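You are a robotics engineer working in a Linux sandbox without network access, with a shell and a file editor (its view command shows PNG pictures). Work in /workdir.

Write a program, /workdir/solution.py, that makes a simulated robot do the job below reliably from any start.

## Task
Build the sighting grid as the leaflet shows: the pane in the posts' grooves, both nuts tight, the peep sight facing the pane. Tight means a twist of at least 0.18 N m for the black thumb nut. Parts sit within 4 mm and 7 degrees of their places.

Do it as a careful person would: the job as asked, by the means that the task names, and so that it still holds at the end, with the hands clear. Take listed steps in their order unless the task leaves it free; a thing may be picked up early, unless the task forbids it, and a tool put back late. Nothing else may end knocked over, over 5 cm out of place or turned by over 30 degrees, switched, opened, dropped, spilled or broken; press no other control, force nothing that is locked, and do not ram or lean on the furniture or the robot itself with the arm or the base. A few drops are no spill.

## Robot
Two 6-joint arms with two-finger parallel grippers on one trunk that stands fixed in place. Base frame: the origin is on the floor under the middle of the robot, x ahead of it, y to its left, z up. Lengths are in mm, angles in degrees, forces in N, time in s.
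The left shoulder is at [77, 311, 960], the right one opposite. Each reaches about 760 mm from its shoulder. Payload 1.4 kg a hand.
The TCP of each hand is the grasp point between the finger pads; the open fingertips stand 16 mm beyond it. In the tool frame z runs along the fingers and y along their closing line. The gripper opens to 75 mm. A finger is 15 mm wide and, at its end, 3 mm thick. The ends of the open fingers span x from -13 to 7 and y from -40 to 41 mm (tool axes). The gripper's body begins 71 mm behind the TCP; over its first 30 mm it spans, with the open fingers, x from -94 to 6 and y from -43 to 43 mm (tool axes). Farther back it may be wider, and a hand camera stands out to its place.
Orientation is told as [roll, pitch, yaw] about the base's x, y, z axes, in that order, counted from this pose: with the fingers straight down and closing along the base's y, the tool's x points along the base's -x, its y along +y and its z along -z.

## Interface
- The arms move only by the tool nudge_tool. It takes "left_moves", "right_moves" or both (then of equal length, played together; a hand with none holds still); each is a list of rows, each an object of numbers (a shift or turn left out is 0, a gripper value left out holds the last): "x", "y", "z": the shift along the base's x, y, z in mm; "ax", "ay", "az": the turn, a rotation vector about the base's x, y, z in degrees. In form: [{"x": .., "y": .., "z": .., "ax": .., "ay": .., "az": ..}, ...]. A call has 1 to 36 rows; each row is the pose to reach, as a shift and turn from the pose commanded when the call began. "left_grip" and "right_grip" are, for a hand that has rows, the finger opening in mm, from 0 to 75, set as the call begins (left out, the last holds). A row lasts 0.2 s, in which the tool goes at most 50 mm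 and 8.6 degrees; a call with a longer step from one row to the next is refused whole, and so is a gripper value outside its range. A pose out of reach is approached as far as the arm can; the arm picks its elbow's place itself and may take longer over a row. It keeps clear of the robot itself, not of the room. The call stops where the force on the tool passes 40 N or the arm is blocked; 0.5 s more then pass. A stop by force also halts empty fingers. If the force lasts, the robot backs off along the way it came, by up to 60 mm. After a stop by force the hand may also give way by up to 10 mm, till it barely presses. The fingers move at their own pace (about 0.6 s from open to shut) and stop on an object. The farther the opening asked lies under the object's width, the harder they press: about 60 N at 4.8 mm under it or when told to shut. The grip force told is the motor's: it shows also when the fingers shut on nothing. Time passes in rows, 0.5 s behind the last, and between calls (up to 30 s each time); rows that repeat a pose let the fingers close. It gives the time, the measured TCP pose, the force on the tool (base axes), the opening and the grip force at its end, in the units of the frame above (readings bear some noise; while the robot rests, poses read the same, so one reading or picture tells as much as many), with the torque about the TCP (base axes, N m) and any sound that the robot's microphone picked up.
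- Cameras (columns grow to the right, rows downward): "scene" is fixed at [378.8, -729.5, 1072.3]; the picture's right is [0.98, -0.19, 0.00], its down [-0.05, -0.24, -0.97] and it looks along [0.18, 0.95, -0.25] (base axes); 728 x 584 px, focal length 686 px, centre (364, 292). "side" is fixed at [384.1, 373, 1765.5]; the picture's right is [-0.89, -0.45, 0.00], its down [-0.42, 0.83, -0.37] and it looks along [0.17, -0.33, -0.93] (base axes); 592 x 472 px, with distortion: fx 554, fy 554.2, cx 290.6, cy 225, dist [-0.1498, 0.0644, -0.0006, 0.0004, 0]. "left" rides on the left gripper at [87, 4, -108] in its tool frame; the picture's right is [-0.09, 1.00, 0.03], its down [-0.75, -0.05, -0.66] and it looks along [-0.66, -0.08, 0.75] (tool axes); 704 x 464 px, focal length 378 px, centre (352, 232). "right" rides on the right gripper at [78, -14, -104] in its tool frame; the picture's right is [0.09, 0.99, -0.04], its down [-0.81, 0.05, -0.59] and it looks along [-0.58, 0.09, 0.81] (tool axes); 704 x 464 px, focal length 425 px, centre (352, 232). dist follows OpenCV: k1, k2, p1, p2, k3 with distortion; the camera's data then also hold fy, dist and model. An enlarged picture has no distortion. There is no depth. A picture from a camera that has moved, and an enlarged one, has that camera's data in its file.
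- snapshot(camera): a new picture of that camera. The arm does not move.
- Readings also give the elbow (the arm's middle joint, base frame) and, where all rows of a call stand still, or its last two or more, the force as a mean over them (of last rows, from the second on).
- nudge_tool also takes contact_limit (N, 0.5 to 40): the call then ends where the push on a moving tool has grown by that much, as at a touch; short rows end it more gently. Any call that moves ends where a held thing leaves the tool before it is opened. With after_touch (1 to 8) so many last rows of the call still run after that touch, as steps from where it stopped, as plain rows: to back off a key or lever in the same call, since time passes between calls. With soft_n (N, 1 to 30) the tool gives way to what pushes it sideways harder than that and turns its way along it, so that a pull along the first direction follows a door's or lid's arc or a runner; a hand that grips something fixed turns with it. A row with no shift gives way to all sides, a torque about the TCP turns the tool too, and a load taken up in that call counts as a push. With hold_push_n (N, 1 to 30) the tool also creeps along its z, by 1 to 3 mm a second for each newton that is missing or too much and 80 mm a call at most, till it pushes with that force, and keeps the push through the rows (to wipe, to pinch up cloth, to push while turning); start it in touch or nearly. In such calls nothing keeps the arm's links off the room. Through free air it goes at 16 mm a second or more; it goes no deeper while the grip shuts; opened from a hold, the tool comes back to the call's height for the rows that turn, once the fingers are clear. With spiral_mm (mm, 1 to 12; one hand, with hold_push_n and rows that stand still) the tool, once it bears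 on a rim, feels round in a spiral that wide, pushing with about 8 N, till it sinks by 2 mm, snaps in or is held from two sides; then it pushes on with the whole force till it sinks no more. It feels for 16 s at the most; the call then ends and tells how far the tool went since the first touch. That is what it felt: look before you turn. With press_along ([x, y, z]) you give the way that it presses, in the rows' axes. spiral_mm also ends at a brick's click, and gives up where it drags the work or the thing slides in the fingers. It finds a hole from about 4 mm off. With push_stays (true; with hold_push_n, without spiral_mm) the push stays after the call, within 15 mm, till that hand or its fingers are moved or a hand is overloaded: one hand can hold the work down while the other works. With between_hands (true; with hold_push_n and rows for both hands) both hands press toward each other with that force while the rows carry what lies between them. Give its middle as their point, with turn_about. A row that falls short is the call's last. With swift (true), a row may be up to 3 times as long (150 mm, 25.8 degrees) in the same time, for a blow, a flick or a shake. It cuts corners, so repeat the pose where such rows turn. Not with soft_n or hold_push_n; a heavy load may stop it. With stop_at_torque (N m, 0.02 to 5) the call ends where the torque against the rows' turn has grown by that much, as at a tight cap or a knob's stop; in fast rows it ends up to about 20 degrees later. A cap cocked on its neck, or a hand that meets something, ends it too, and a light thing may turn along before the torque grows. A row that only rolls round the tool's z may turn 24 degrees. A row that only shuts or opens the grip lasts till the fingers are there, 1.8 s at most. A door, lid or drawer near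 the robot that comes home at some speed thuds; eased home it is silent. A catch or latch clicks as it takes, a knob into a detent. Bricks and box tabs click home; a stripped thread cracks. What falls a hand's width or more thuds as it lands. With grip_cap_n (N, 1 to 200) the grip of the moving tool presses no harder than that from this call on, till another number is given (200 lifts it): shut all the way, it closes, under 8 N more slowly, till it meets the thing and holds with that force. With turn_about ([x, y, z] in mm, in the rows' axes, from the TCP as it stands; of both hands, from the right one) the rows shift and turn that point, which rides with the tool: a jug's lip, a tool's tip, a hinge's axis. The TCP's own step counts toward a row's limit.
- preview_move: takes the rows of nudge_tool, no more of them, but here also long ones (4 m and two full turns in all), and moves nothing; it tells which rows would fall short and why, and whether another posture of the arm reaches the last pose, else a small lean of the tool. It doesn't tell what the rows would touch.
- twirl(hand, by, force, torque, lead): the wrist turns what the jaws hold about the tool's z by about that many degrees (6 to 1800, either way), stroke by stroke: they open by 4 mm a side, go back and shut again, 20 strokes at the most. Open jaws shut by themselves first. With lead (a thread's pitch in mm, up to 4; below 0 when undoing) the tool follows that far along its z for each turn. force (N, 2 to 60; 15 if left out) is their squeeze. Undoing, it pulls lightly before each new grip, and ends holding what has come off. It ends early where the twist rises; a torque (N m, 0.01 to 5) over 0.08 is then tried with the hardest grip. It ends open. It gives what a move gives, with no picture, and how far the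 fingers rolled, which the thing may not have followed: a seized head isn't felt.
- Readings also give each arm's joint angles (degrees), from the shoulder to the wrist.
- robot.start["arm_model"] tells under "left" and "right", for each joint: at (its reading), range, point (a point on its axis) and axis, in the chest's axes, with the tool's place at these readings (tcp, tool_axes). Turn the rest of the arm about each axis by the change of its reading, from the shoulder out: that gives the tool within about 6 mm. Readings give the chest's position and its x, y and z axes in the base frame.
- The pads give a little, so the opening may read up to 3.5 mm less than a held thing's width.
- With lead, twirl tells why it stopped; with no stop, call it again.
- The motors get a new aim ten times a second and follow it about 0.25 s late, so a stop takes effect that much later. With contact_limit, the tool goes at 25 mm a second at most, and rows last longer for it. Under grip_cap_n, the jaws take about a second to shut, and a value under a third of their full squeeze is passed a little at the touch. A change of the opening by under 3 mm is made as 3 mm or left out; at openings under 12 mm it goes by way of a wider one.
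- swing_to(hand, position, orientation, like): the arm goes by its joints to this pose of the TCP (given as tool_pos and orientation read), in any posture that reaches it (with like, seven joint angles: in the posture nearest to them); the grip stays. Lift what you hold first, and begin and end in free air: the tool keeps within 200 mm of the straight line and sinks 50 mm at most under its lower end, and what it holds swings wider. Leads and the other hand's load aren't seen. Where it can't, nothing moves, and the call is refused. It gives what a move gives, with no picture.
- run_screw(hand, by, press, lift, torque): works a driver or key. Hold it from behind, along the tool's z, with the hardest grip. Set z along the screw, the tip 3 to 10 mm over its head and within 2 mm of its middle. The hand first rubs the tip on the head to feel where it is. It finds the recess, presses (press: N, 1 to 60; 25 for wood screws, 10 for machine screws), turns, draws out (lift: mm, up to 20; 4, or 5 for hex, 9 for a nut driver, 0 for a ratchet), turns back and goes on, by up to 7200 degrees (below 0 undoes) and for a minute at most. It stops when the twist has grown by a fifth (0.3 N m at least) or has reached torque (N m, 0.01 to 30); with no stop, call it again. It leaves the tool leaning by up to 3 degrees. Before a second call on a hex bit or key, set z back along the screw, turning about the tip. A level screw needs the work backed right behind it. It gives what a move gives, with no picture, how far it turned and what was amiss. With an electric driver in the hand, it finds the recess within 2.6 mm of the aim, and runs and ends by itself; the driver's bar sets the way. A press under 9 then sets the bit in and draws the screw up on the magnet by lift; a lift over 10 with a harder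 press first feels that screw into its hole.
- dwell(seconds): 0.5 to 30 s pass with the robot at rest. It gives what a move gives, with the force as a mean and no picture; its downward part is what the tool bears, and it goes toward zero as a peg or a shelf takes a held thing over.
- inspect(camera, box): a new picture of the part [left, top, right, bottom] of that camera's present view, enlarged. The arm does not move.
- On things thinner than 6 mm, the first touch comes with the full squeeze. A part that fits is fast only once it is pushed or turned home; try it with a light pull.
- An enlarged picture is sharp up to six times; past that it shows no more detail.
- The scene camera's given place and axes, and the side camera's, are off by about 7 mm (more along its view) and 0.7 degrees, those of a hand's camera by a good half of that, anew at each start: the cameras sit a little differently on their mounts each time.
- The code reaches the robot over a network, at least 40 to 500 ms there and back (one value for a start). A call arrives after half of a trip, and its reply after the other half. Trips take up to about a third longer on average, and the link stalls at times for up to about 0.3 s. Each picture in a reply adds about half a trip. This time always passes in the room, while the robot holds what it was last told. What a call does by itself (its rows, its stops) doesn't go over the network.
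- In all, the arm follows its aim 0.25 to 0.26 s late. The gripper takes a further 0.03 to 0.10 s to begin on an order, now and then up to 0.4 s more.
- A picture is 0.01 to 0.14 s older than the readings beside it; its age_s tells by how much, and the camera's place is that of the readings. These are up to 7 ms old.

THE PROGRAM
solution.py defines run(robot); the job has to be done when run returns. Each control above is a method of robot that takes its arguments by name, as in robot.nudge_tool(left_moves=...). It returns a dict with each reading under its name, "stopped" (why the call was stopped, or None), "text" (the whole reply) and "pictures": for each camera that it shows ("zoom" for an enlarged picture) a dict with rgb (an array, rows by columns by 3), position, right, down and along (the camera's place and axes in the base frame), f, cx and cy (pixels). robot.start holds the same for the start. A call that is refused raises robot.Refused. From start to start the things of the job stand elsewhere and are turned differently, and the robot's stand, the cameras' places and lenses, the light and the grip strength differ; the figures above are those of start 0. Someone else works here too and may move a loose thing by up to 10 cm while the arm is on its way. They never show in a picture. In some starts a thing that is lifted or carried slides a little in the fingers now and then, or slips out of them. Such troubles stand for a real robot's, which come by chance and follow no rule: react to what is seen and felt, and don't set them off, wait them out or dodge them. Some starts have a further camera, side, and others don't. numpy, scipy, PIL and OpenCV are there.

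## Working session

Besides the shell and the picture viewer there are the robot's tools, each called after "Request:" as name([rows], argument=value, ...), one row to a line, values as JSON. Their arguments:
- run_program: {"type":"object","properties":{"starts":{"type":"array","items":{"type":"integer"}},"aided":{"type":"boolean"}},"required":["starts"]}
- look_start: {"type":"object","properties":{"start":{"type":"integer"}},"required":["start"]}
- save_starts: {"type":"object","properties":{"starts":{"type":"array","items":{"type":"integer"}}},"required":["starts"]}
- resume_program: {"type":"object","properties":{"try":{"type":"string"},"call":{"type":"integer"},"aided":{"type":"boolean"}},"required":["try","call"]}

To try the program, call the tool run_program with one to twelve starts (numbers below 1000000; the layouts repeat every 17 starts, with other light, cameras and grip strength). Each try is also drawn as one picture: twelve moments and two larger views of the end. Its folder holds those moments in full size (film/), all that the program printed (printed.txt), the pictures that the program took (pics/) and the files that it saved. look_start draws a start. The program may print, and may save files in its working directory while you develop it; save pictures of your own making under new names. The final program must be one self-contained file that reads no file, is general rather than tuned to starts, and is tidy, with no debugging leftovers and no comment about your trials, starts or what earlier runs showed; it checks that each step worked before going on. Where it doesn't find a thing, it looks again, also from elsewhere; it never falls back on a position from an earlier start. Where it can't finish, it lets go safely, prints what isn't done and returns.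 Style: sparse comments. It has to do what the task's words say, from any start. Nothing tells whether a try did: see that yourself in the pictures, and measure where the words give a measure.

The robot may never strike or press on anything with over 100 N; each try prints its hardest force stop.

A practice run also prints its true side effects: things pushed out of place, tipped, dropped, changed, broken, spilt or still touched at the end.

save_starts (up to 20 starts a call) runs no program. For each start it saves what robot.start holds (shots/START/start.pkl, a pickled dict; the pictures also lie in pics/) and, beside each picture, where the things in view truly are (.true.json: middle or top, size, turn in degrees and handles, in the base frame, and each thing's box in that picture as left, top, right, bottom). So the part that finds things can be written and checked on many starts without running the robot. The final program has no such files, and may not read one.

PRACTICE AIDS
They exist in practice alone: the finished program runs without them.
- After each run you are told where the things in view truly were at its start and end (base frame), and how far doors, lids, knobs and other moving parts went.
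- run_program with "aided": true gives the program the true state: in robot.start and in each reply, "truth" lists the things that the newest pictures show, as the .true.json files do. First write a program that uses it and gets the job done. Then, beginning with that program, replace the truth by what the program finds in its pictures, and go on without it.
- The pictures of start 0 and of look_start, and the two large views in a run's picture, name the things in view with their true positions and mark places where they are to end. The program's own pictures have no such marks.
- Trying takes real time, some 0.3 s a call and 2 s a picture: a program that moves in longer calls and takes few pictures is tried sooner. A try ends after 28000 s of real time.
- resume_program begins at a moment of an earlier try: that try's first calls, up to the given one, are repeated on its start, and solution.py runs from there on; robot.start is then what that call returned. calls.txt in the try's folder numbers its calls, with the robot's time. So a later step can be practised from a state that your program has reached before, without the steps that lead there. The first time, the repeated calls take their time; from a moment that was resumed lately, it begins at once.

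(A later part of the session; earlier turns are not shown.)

View /workdir/tmp/scene_0.jpg

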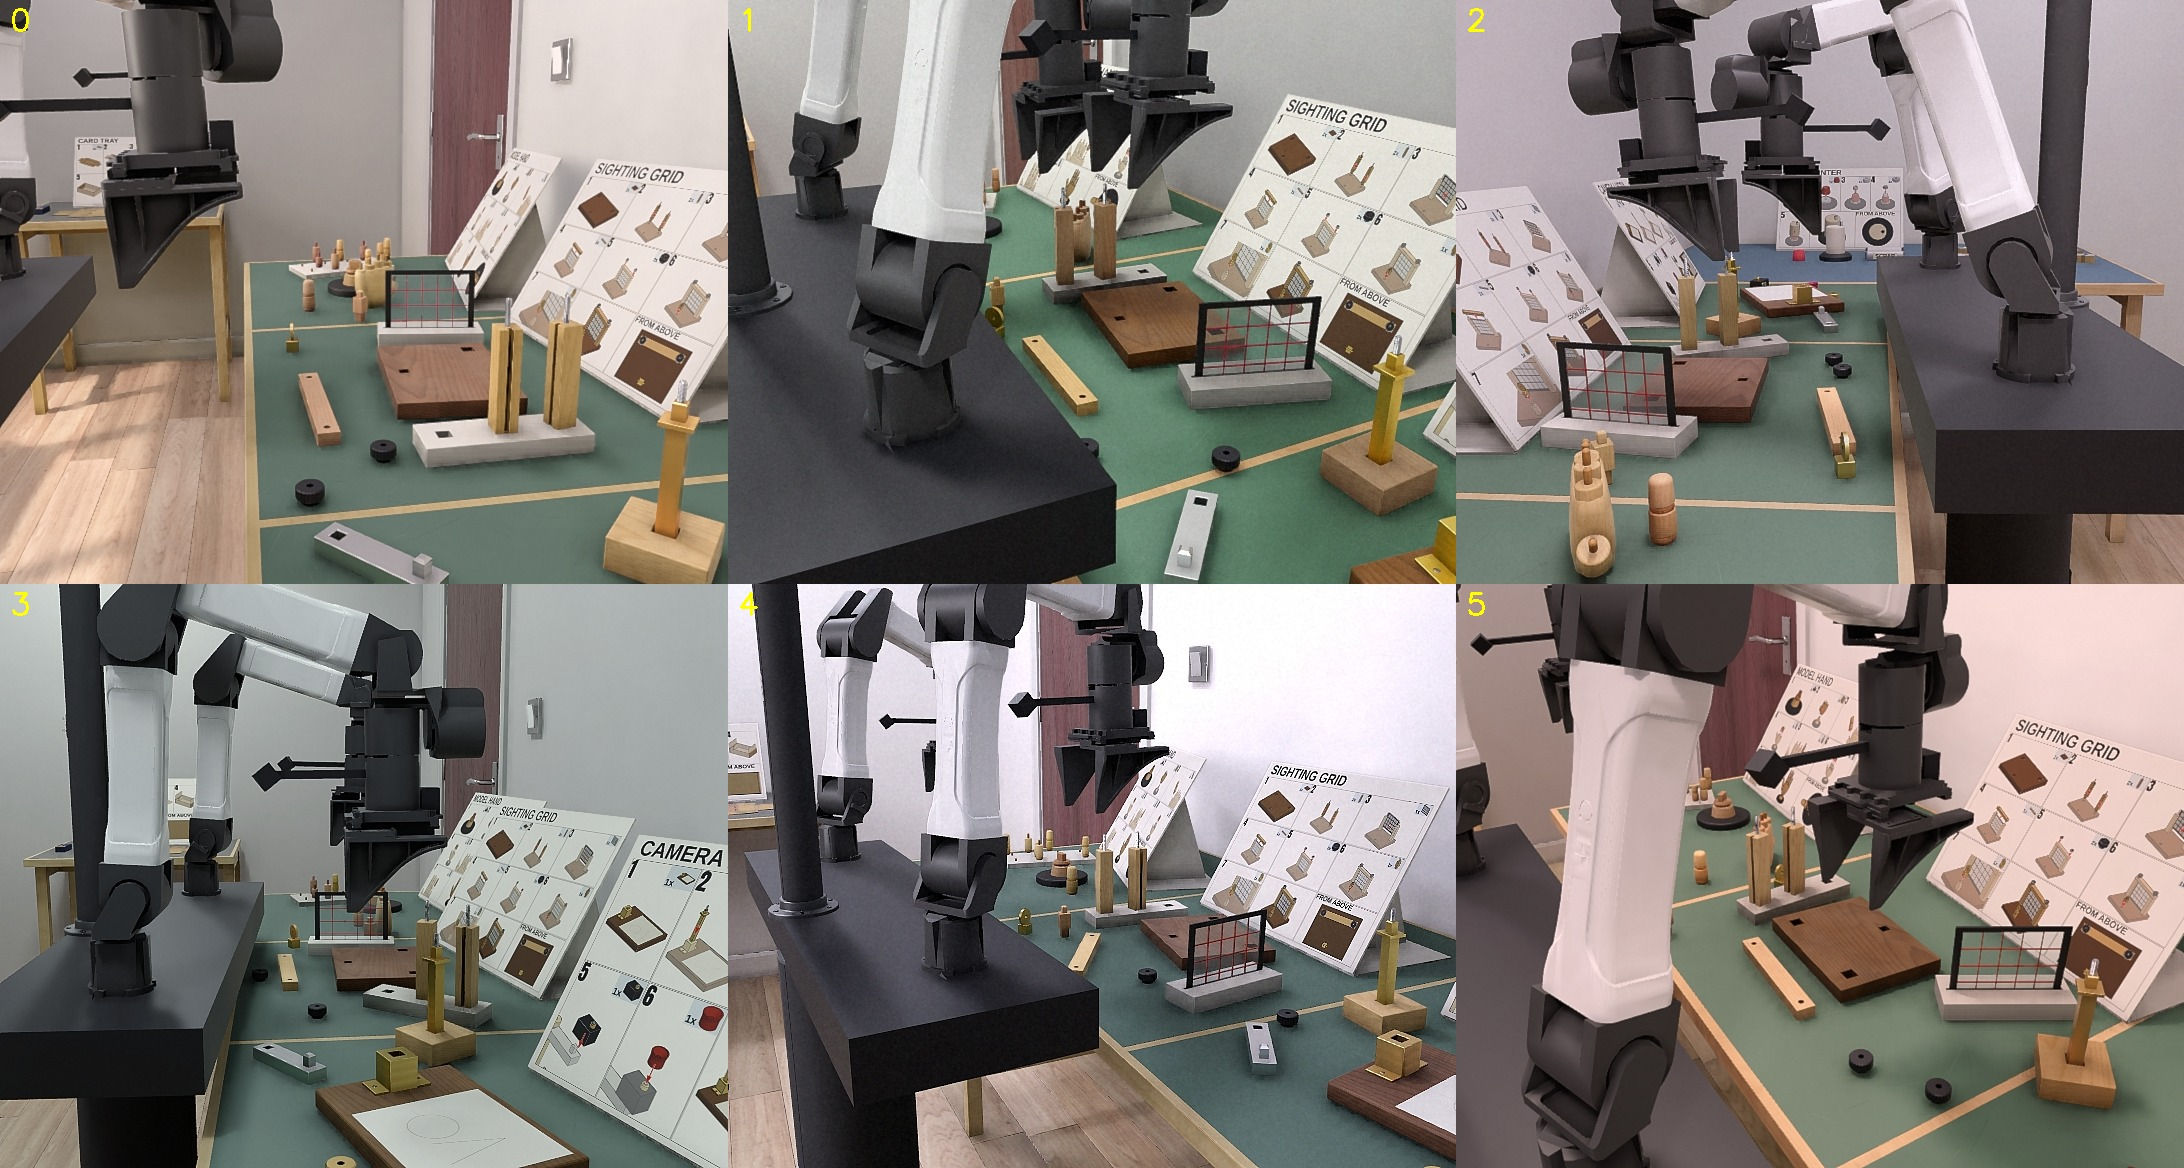

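View /workdir/tmp/side_0.jpg

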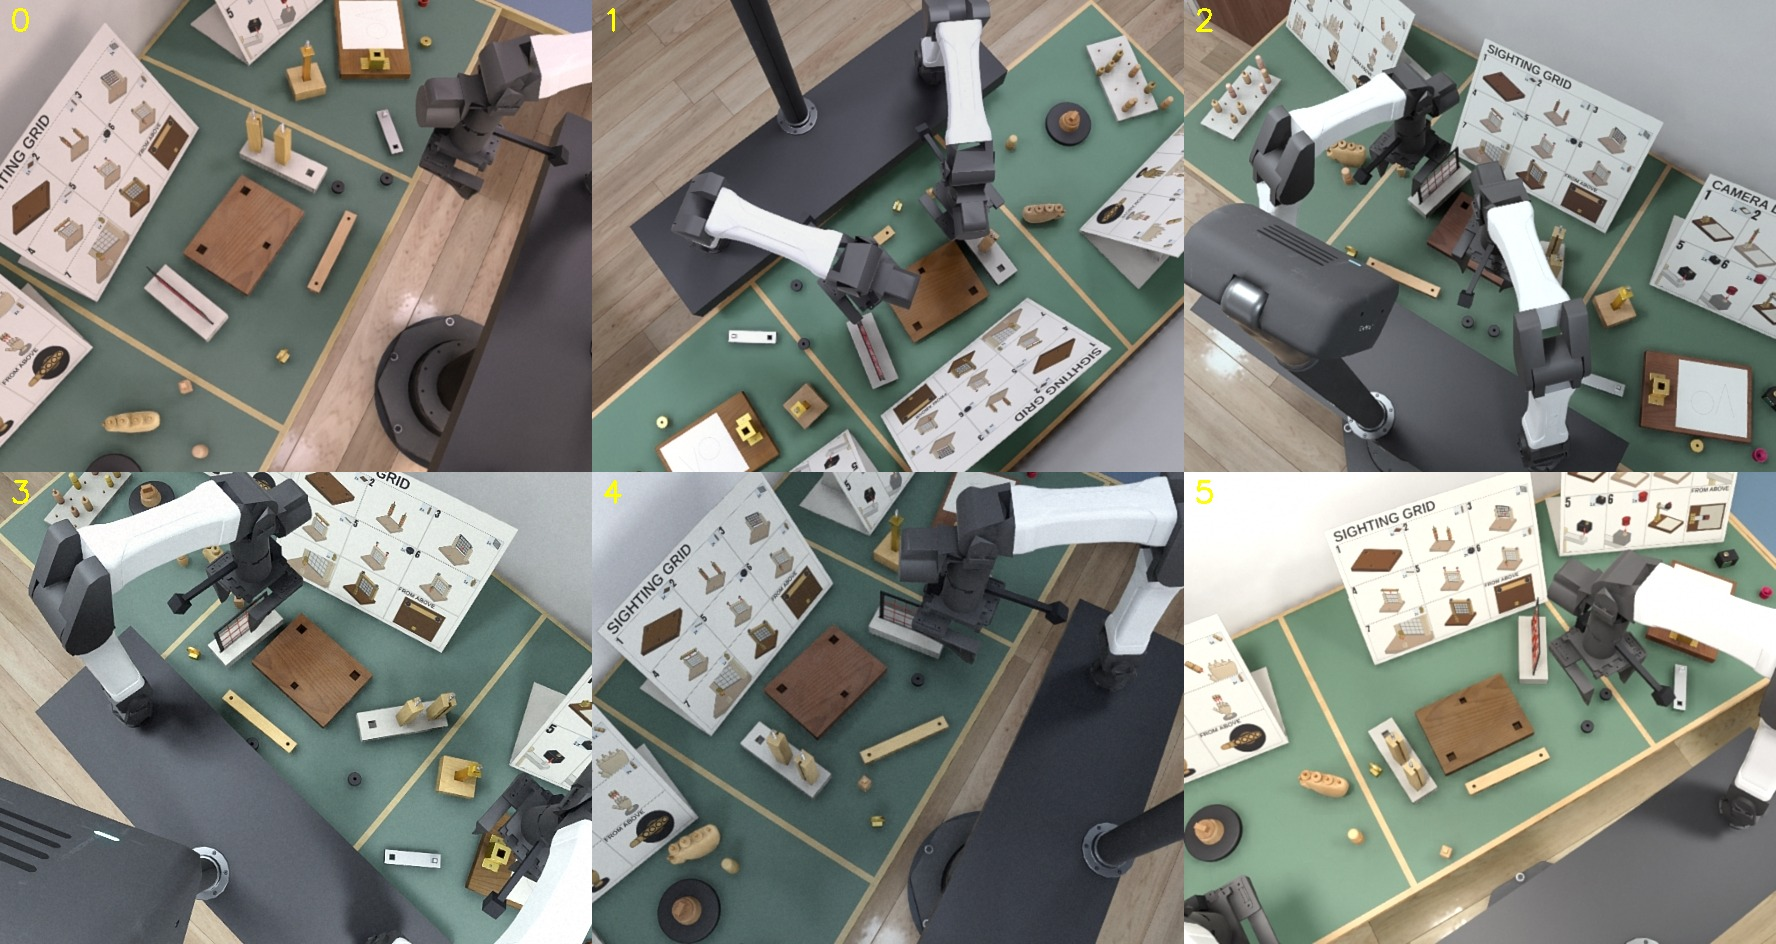

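View /workdir/tmp/z.png

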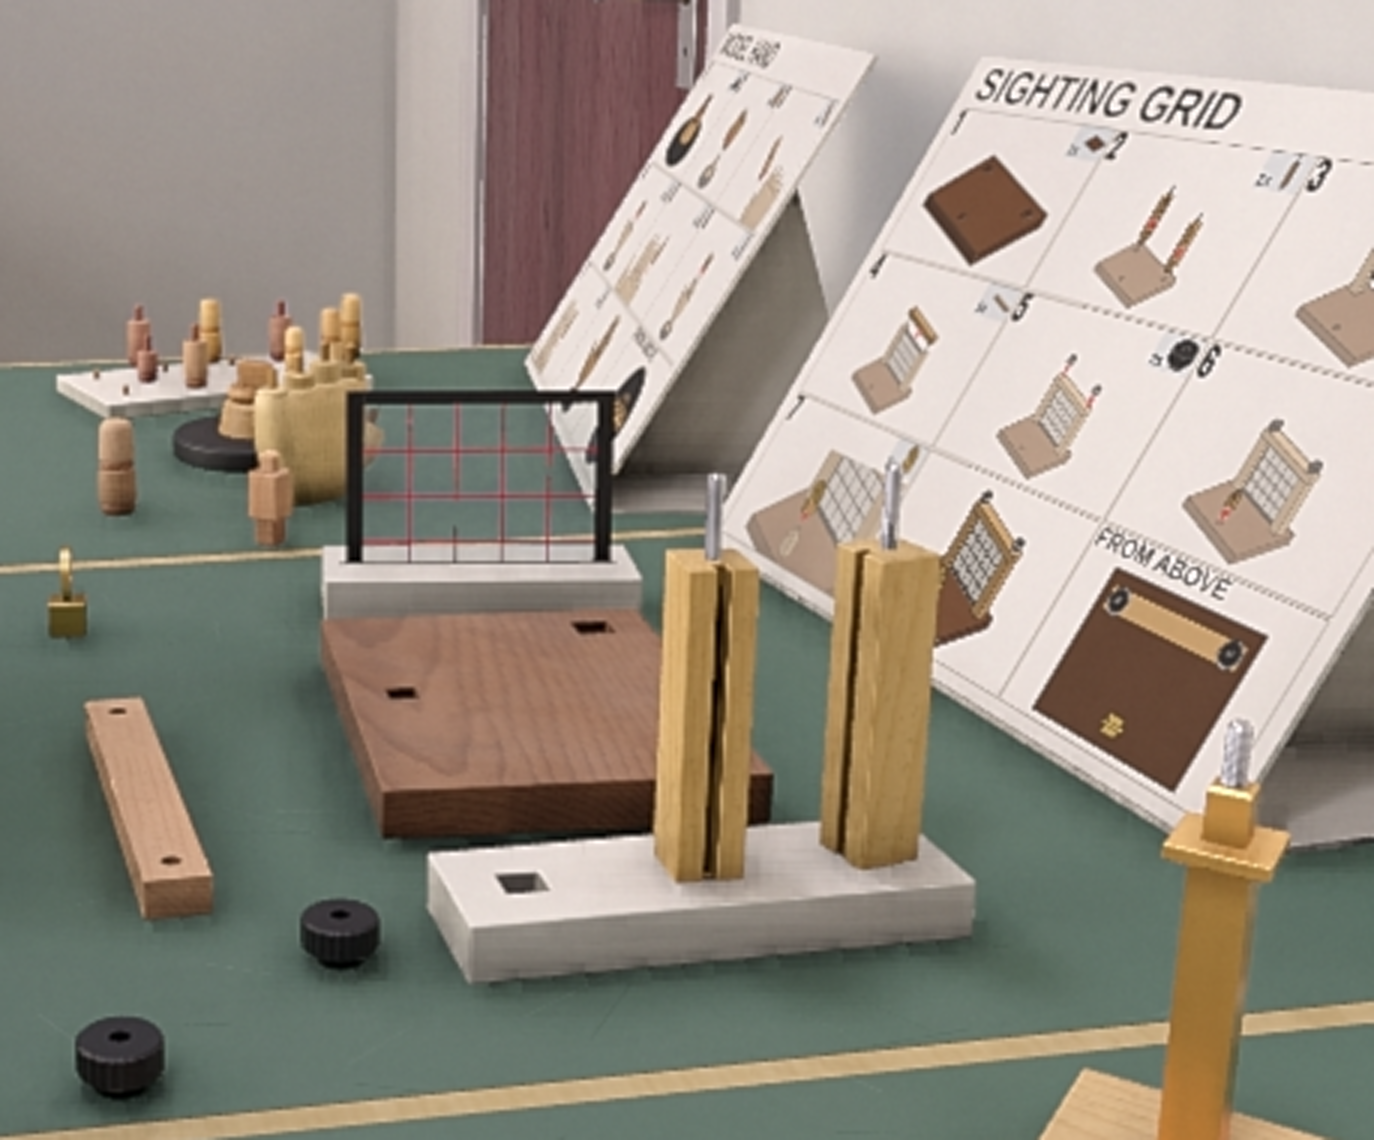

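```bash
cd /workdir; cat > tl.py <<'E'
import json,glob,pickle,numpy as np
def truth(i):
    seen={}
    for f in glob.glob(f'/workdir/shots/{i}/pics/*.true.json'):
        for t in json.load(open(f))['things']:
            seen[(t['name'],tuple(t['centre']))]=t
    return [seen[k] for k in sorted(seen)]
def start(i): return pickle.load(open(f'/workdir/shots/{i}/start.pkl','rb'))
E
python3 -c "
from tl import *
ab={'grid frame base':'B','grooved post':'P','grid pane':'G','top rail':'R','sight stem':'S','peep sight':'E','black thumb nut':'N'}
for i in range(17):
    T=truth(i); s=start(i)
    print(i,'z',T[0]['foot_top_z'][0],'side' in s['pictures'],' '.join(f\"{ab[t['name']]}({t['centre'][0]:.0f},{t['centre'][1]:.0f},{t['yaw']:.0f})\" for t in T if t['name'] in ab))
"
cat > solution.py <<'E'
import numpy as np, cv2
def proj(p,X):
    d=np.array(X)-p['position']; z=d@p['along']
    return p['cx']+p['f']*(d@p['right'])/z, p['cy']+p['f']*(d@p['down'])/z
def run(robot):
    s=robot.start
    print(s['truth'])
    p=s['pictures']['scene']
    def ins(cam,box):
        r=robot.inspect(camera=cam,box=[int(b) for b in box]); z=r['pictures']['zoom']
        print(cam,box,{k:(v if k!='rgb' else v.shape) for k,v in z.items()}); print(r['text']); print(r.keys())
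    ins('scene',[470,170,728,400])
    ins('scene',[470,270,570,360])
    ins('scene',[540,290,670,390])
    ins('scene',[560,190,690,270])
    ins('scene',[580,250,680,330])
    ins('scene',[350,235,460,345])
    ins('scene',[275,300,360,370])
    ins('side',[0,0,240,270])
    ins('side',[130,230,240,330])
    ins('side',[240,290,320,370])
    ins('side',[160,140,300,270])
E
```

```text
0 z 739.0 True N(438,-181,132) N(519,-119,-179) B(639,56,-96) G(671,230,169) P(644,-119,-94) P(706,-121,-169) E(464,234,82) S(590,362,-43) R(470,10,-90)
1 z 735.0 True N(228,-233,-17) N(342,-300,54) B(432,0,-97) G(448,-192,-16) P(365,156,165) P(427,152,9) E(230,59,-57) S(257,134,79) R(263,-72,-90)
2 z 742.0 True N(229,-42,-146) N(242,-100,42) B(411,34,-90) G(473,188,169) P(405,-144,-66) P(462,-119,-168) E(227,264,-80) S(457,285,122) R(239,134,-82)
3 z 746.0 True N(175,119,167) N(267,-72,112) B(370,143,-89) G(330,298,176) P(419,-60,66) P(469,-97,-126) E(223,341,115) S(369,355,40) R(218,142,-85)
4 z 737.0 True N(381,-178,-159) N(455,-385,-87) B(542,-91,-104) G(447,-271,4) P(464,97,82) P(526,88,-86) E(319,110,-149) S(369,63,169) R(346,-53,-127)
5 z 745.0 True N(353,-212,76) N(390,-290,-73) B(484,-19,84) G(561,-221,-34) P(432,143,-167) P(494,144,-167) E(503,199,19) S(289,165,36) R(362,-21,-97)
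6 z 742.0 True N(314,-235,85) N(316,-94,119) B(551,4,-106) G(535,181,-5) P(429,-218,168) P(485,-243,66) E(508,260,-132) S(327,117,70) R(424,-57,-101)
7 z 740.0 True N(281,-18,-54) N(509,-119,70) B(396,36,-88) G(369,-145,18) P(296,198,118) P(351,227,128) E(237,108,-130) S(502,-51,-175) R(227,-53,-92)
8 z 741.0 True N(323,41,74) N(408,-76,164) B(435,157,-69) G(512,-34,14) P(307,272,39) P(356,310,140) E(582,232,8) S(556,451,173) R(342,-89,-88)
9 z 748.0 True N(379,-325,143) N(398,-233,-34) B(476,-81,-106) G(540,-270,7) P(432,87,-95) P(492,71,173) E(697,195,11) S(636,-76,64) R(339,108,-102)
10 z 741.0 True N(267,-18,97) N(314,-124,-87) B(457,-3,-95) G(490,176,169) P(427,-207,-80) P(486,-189,-65) E(574,46,22) S(390,237,176) R(326,-8,-101)
11 z 743.0 True N(494,-241,45) N(654,1,-119) B(493,-19,-77) G(606,-209,-22) P(474,144,-86) P(533,161,106) E(435,-187,134) S(523,263,-81) R(337,241,105)
12 z 750.0 True N(226,-166,-51) N(271,-81,158) B(403,-57,-91) G(363,111,-15) P(343,-262,-66) P(404,-249,-175) E(305,244,-150) S(295,41,-37) R(520,-83,-95)
13 z 746.0 True N(294,206,-142) N(595,30,95) B(480,27,-92) G(560,-140,4) P(375,255,-179) P(437,253,-173) E(288,121,-64) S(483,191,160) R(296,-158,86)
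14 z 744.0 True N(276,-204,-13) N(282,99,172) B(455,-41,-84) G(446,-245,9) P(350,101,101) P(412,104,82) E(465,231,114) S(461,185,-16) R(296,-78,-81)
15 z 739.0 True N(293,-24,-114) N(366,-94,72) B(489,113,-73) G(505,-49,24) P(369,319,27) P(429,336,3) E(275,354,-15) S(581,333,39) R(308,109,103)
16 z 743.0 True N(251,-322,-163) N(266,-231,173) B(426,-97,72) G(456,98,31) P(388,-239,73) P(447,-257,-95) E(309,7,-6) S(237,42,-136) R(395,-359,7)
```

Request:
run_program(starts=[4], aided=true)

```text
start 4: the program ran to its end; ended at 3 s after 11 calls; force stops 0; side effects: none; picture: runs/002_start4/film.png
truly, at the start (base frame, mm): grid frame base middle [542.0, -91.0, 748.0], turned -104.0 degrees; grooved post middle [464.0, 97.0, 820.0], turned 82.0 degrees; grooved post middle [526.0, 88.0, 820.0], turned -86.0 degrees; grid pane middle [447.0, -271.0, 795.0], turned 4.0 degrees; top rail middle [346.0, -53.0, 745.0], turned -127.0 degrees; sight stem middle [369.0, 63.0, 764.0], turned 169.0 degrees; peep sight middle [319.0, 110.0, 759.0], turned -149.0 degrees; black thumb nut middle [455.0, -385.0, 745.0], turned -87.0 degrees; black thumb nut middle [381.0, -178.0, 745.0], turned -159.0 degrees; pane holder middle [447.0, -269.0, 749.0], turned -86.0 degrees; thick thumb middle [505.0, 304.0, 765.0], turned -126.0 degrees; wrist stand middle [532.0, 405.0, 768.0], turned -86.0 degrees; long finger joint middle [558.0, 574.0, 773.0], turned -104.0 degrees; wooden palm middle [578.0, 305.0, 785.0], turned -121.0 degrees; prism arm middle [374.0, -430.0, 752.0], turned -125.0 degrees; peg board middle [592.0, 596.0, 747.0], turned -104.0 degrees
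truly, at the end (base frame, mm): grid frame base middle [542.0, -91.0, 748.0], turned -104.0 degrees; grooved post middle [464.0, 97.0, 820.0], turned 82.0 degrees; grooved post middle [526.0, 88.0, 820.0], turned -86.0 degrees; grid pane middle [447.0, -271.0, 795.0], turned 4.0 degrees; top rail middle [346.0, -53.0, 745.0], turned -127.0 degrees; sight stem middle [369.0, 63.0, 764.0], turned 169.0 degrees; peep sight middle [319.0, 110.0, 759.0], turned -149.0 degrees; black thumb nut middle [455.0, -385.0, 745.0], turned -87.0 degrees; black thumb nut middle [381.0, -178.0, 745.0], turned -159.0 degrees; pane holder middle [447.0, -269.0, 749.0], turned -86.0 degrees; thick thumb middle [505.0, 304.0, 765.0], turned -126.0 degrees; wrist stand middle [532.0, 405.0, 768.0], turned -86.0 degrees; long finger joint middle [558.0, 574.0, 773.0], turned -104.0 degrees; wooden palm middle [578.0, 305.0, 785.0], turned -121.0 degrees; prism arm middle [374.0, -430.0, 752.0], turned -125.0 degrees; peg board middle [592.0, 596.0, 747.0], turned -104.0 degrees
: array([ 0.879 , -0.4769,  0.    ]), 'down': array([-0.1106, -0.2039, -0.9727]), 'along': array([ 0.4639,  0.855 , -0.232 ]), 'f': 4259.3, 'cx': 146.3, 'cy': 302.6, 'age_s': 0.091, 'rgb': (584, 728, 3)}
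5.31 times; it has an f, cx and cy of its own
dict_keys(['stopped', 'text', '5.31 times; it has an f, cx and cy of its own', 'truth', 'pictures'])
scene [275, 300, 360, 370] {'position': array([ -190.4, -1081.2,  1155.9]), 'right': array([ 0.879 , -0.4769,  0.    ]), 'down': array([-0.1106, -0.2039, -0.9727]), 'along': array([ 0.4639,  0.855 , -0.232 ]), 'f': 6693.2, 'cx': 751.9, 'cy': -66.7, 'age_s': 0.056, 'rgb': (584, 728, 3)}
8.34 times; it has an f, cx and cy of its own
dict_keys(['stopped', 'text', '8.34 times; it has an f, cx and cy of its own', 'truth', 'pictures'])
side [0, 0, 240, 270] {'position': array([ 211.5,  300.2, 1769.9]), 'right': array([-0.8837, -0.468 ,  0.    ]), 'down': array([-0.4302,  0.8123, -0.3939]), 'along': array([ 0.1843, -0.3481, -0.9192]), 'f': 955.2, 'cx': 550.8, 'cy': 420.7, 'age_s': 0.084, 'rgb': (476, 592, 3)}
1.68 times; it has an f, cx and cy of its own
dict_keys(['stopped', 'text', '1.68 times; it has an f, cx and cy of its own', 'truth', 'pictures'])
side [130, 230, 240, 330] {'position': array([ 211.5,  300.2, 1769.9]), 'right': array([-0.8837, -0.468 ,  0.    ]), 'down': array([-0.4302,  0.8123, -0.3939]), 'along': array([ 0.1843, -0.3481, -0.9192]), 'f': 2679.3, 'cx': 778.4, 'cy': 38.1, 'age_s': 0.107, 'rgb': (476, 592, 3)}
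4.72 times; it has an f, cx and cy of its own
dict_keys(['stopped', 'text', '4.72 times; it has an f, cx and cy of its own', 'truth', 'pictures'])
side [240, 290, 320, 370] {'position': array([ 211.5,  300.2, 1769.9]), 'right': array([-0.8837, -0.468 ,  0.    ]), 'down': array([-0.4302,  0.8123, -0.3939]), 'along': array([ 0.1843, -0.3481, -0.9192]), 'f': 3349.9, 'cx': 333.1, 'cy': -305.7, 'age_s': 0.052, 'rgb': (476, 592, 3)}
5.90 times; it has an f, cx and cy of its own
dict_keys(['stopped', 'text', '5.90 times; it has an f, cx and cy of its own', 'truth', 'pictures'])
side [160, 140, 300, 270] {'position': array([ 211.5,  300.2, 1769.9]), 'right': array([-0.8837, -0.468 ,  0.    ]), 'down': array([-0.4302,  0.8123, -0.3939]), 'along': array([ 0.1843, -0.3481, -0.9192]), 'f': 2069.7, 'cx': 503.0, 'cy': 359.3, 'age_s': 0.075, 'rgb': (476, 592, 3)}
3.65 times; it has an f, cx and cy of its own
dict_keys(['stopped', 'text', '3.65 times; it has an f, cx and cy of its own', 'truth', 'pictures'])
```

```bash
cd /workdir; ls -R runs | head -70; cat runs/002_start4/calls.txt; cat > solution.py <<'E'
import numpy as np, cv2
def proj(p,X):
    d=np.array(X)-p['position']; z=d@p['along']
    return p['cx']+p['f']*(d@p['right'])/z, p['cy']+p['f']*(d@p['down'])/z
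def run(robot):
    s=robot.start
    def ins(cam,box):
        r=robot.inspect(camera=cam,box=[int(b) for b in box])
    ins('side',[135,0,370,195])
    ins('side',[140,50,290,125])
    ins('side',[220,20,350,100])
    ins('side',[160,100,300,190])
    ins('side',[240,70,360,170])
    ins('side',[180,125,255,185])
    for t in s['truth']:
        if t['name'] in('sight stem','peep sight','grooved post','grid pane','black thumb nut','top rail'):
            for c in ('scene','side'):
                u,v=proj(s['pictures'][c],t['centre'])
                h=50 if c=='scene' else 40
                try: ins(c,[u-h,v-h,u+h,v+h])
                except robot.Refused as e: print(e)
E
```

```text
runs:
002_start4

runs/002_start4:
calls.txt
film
film.png
pics
printed.txt
solution.py

runs/002_start4/film:
00_0s.png
01_0s.png
02_0s.png
03_0s.png
04_0s.png
05_0s.png
06_3s.png
07_3s.png
08_3s.png
09_3s.png
10_3s.png
11_3s.png

runs/002_start4/pics:
000_left.json
000_left.png
000_right.json
000_right.png
000_scene.json
000_scene.png
000_side.json
000_side.png
001_zoom.json
001_zoom.png
002_zoom.json
002_zoom.png
003_zoom.json
003_zoom.png
004_zoom.json
004_zoom.png
005_zoom.json
005_zoom.png
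006_zoom.json
006_zoom.png
007_zoom.json
007_zoom.png
008_zoom.json
008_zoom.png
009_zoom.json
009_zoom.png
010_zoom.json
010_zoom.png
011_zoom.json
011_zoom.png
1 0.1 s inspect
2 0.4 s inspect
3 0.7 s inspect
4 1.0 s inspect
5 1.3 s inspect
6 1.6 s inspect
7 1.9 s inspect
8 2.1 s inspect
9 2.4 s inspect
10 2.7 s inspect
11 3.0 s inspect
```

Request:
run_program(starts=[5], aided=true)

```text
start 5: the program ran to its end; ended at 4 s after 22 calls; force stops 0; side effects: none; picture: runs/003_start5/film.png
truly, at the start (base frame, mm): grid frame base middle [484.0, -19.0, 756.0], turned 84.0 degrees; grooved post middle [432.0, 143.0, 827.0], turned -167.0 degrees; grooved post middle [494.0, 144.0, 827.0], turned -167.0 degrees; grid pane middle [561.0, -221.0, 803.0], turned -34.0 degrees; top rail middle [362.0, -21.0, 752.0], turned -97.0 degrees; sight stem middle [289.0, 165.0, 771.0], turned 36.0 degrees; peep sight middle [503.0, 199.0, 767.0], turned 19.0 degrees; black thumb nut middle [353.0, -212.0, 753.0], turned 76.0 degrees; black thumb nut middle [390.0, -290.0, 753.0], turned -73.0 degrees; brass column middle [523.0, -349.0, 822.0], turned -137.0 degrees; pane holder middle [562.0, -220.0, 757.0], turned -124.0 degrees; column holder middle [523.0, -349.0, 759.0], turned -137.0 degrees; prism arm middle [317.0, -436.0, 759.0], turned -43.0 degrees; thick thumb middle [404.0, 292.0, 773.0], turned -134.0 degrees; long finger joint middle [470.0, 676.0, 780.0], turned -110.0 degrees; wooden palm middle [524.0, 296.0, 792.0], turned -134.0 degrees
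truly, at the end (base frame, mm): grid frame base middle [484.0, -19.0, 756.0], turned 84.0 degrees; grooved post middle [432.0, 143.0, 827.0], turned -167.0 degrees; grooved post middle [494.0, 144.0, 827.0], turned -167.0 degrees; grid pane middle [561.0, -221.0, 803.0], turned -34.0 degrees; top rail middle [362.0, -21.0, 752.0], turned -97.0 degrees; sight stem middle [289.0, 165.0, 771.0], turned 36.0 degrees; peep sight middle [503.0, 199.0, 767.0], turned 19.0 degrees; black thumb nut middle [353.0, -212.0, 753.0], turned 76.0 degrees; black thumb nut middle [390.0, -290.0, 753.0], turned -73.0 degrees; brass column middle [523.0, -349.0, 822.0], turned -137.0 degrees; pane holder middle [562.0, -220.0, 757.0], turned -124.0 degrees; column holder middle [523.0, -349.0, 759.0], turned -137.0 degrees; prism arm middle [317.0, -436.0, 759.0], turned -43.0 degrees; thick thumb middle [404.0, 292.0, 773.0], turned -134.0 degrees; long finger joint middle [470.0, 676.0, 780.0], turned -110.0 degrees; wooden palm middle [524.0, 296.0, 792.0], turned -134.0 degrees
```

```bash
cd /workdir; cat >> tl.py <<'E'
import cv2
def mont(files,out,cols=3,w=600,label=True):
    ims=[]
    for f in files:
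        im=cv2.imread(f) if isinstance(f,str) else f
        im=cv2.resize(im,(w,int(w*im.shape[0]/im.shape[1])),interpolation=cv2.INTER_AREA if w<im.shape[1] else cv2.INTER_CUBIC)
        if label and isinstance(f,str): cv2.putText(im,f.split('/')[-1][:-4],(4,16),0,0.5,(0,255,255),1)
        ims.append(im)
    h=max(i.shape[0] for i in ims)
    ims=[np.vstack([i,np.zeros((h-i.shape[0],w,3),np.uint8)]) for i in ims]
    while len(ims)%cols: ims.append(ims[0]*0)
    cv2.imwrite(out,np.vstack([np.hstack(ims[i:i+cols]) for i in range(0,len(ims),cols)]))
E
python3 -c "
from tl import *
f=sorted(glob.glob('runs/003_start5/pics/*zoom.png'))
mont(f[:6],'tmp/a.png',3,592)
mont(f[6:],'tmp/b.png',4,480)
"
```

```text
(no output)
```

View /workdir/tmp/a.png

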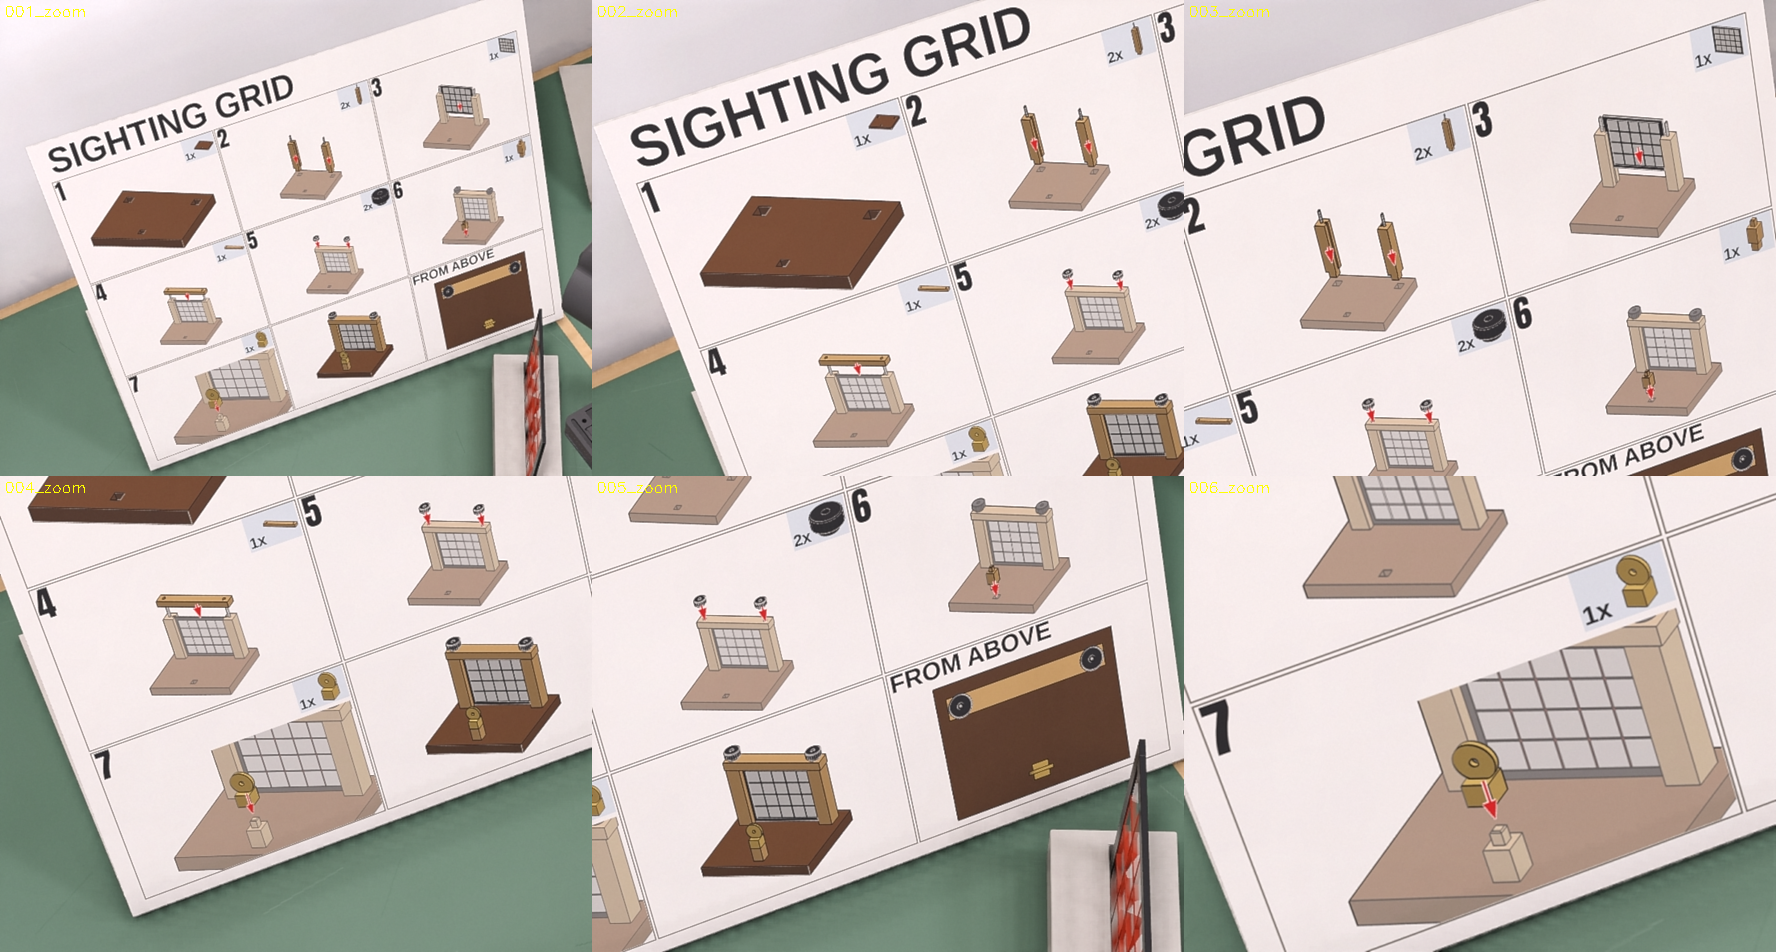

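View /workdir/tmp/b.png

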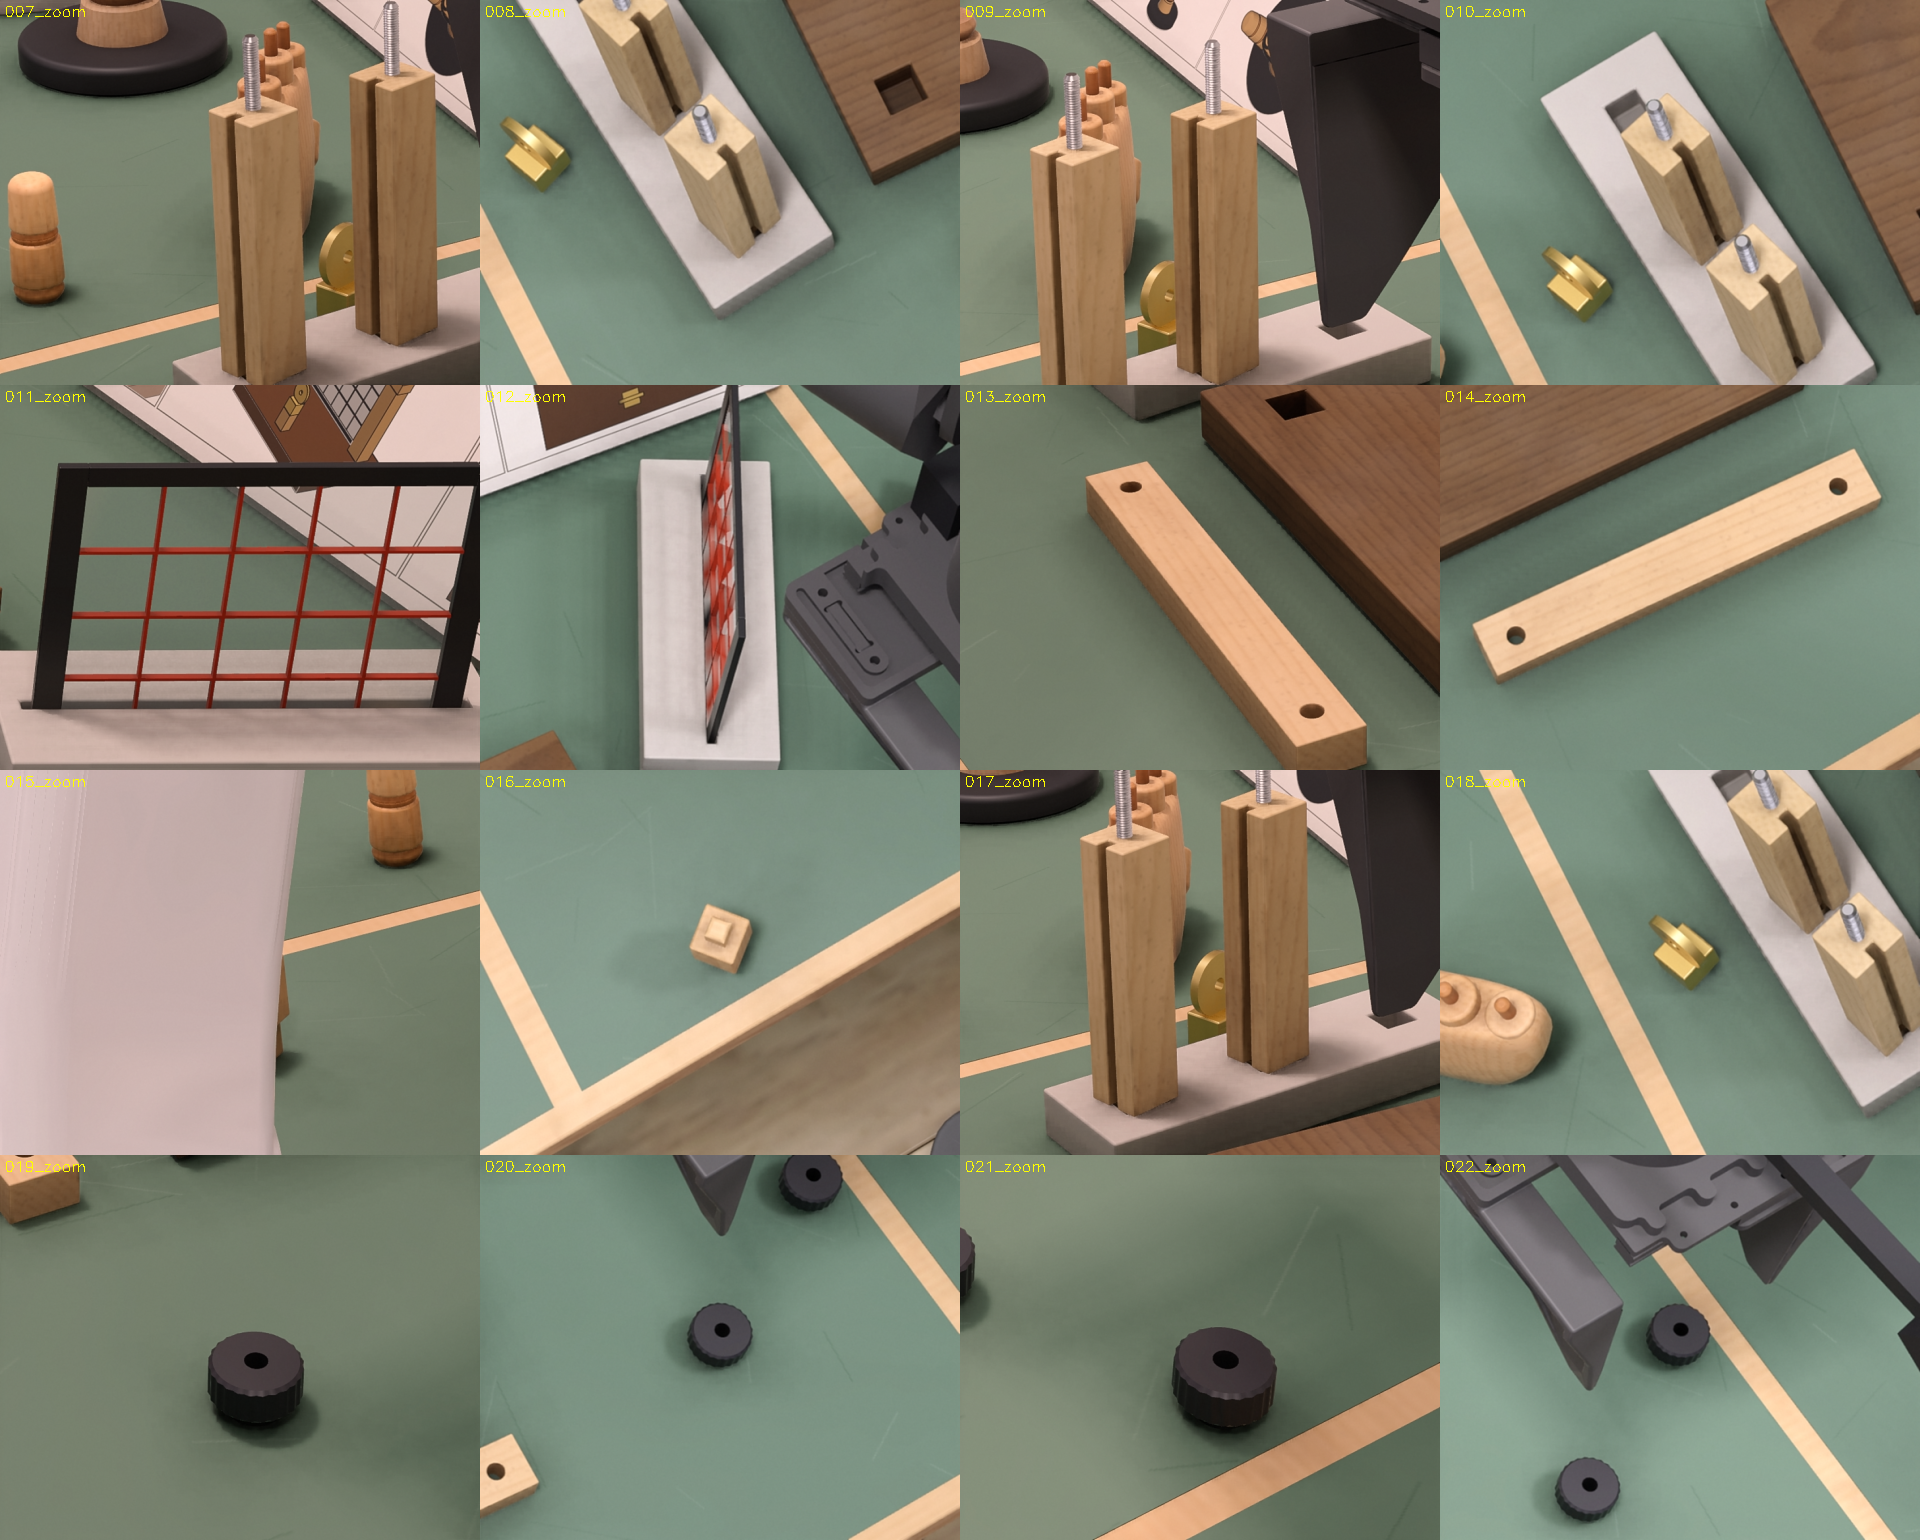

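Request:
save_starts(starts=[17,18,19,20,21,22,23,24,25,26,27,28,29,30,31,32,33,34])

```text
shots/17: start.pkl, pics/000_scene.true.json, pics/000_right.true.json, pics/000_left.true.json, pics/000_side.true.json
shots/18: start.pkl, pics/000_scene.true.json, pics/000_right.true.json, pics/000_left.true.json, pics/000_side.true.json
shots/19: start.pkl, pics/000_scene.true.json, pics/000_right.true.json, pics/000_left.true.json, pics/000_side.true.json
shots/20: start.pkl, pics/000_scene.true.json, pics/000_right.true.json, pics/000_left.true.json, pics/000_side.true.json
shots/21: start.pkl, pics/000_scene.true.json, pics/000_right.true.json, pics/000_left.true.json, pics/000_side.true.json
shots/22: start.pkl, pics/000_scene.true.json, pics/000_right.true.json, pics/000_left.true.json, pics/000_side.true.json
shots/23: start.pkl, pics/000_scene.true.json, pics/000_right.true.json, pics/000_left.true.json, pics/000_side.true.json
shots/24: start.pkl, pics/000_scene.true.json, pics/000_right.true.json, pics/000_left.true.json, pics/000_side.true.json
shots/25: start.pkl, pics/000_scene.true.json, pics/000_right.true.json, pics/000_left.true.json, pics/000_side.true.json
shots/26: start.pkl, pics/000_scene.true.json, pics/000_right.true.json, pics/000_left.true.json, pics/000_side.true.json
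shots/27: start.pkl, pics/000_scene.true.json, pics/000_right.true.json, pics/000_left.true.json, pics/000_side.true.json
shots/28: start.pkl, pics/000_scene.true.json, pics/000_right.true.json, pics/000_left.true.json, pics/000_side.true.json
shots/29: start.pkl, pics/000_scene.true.json, pics/000_right.true.json, pics/000_left.true.json, pics/000_side.true.json
shots/30: start.pkl, pics/000_scene.true.json, pics/000_right.true.json, pics/000_left.true.json, pics/000_side.true.json
shots/31: start.pkl, pics/000_scene.true.json, pics/000_right.true.json, pics/000_left.true.json, pics/000_side.true.json
shots/32: start.pkl, pics/000_scene.true.json, pics/000_right.true.json, pics/000_left.true.json, pics/000_side.true.json
shots/33: start.pkl, pics/000_scene.true.json, pics/000_right.true.json, pics/000_left.true.json, pics/000_side.true.json
shots/34: start.pkl, pics/000_scene.true.json, pics/000_right.true.json, pics/000_left.true.json, pics/000_side.true.json
```

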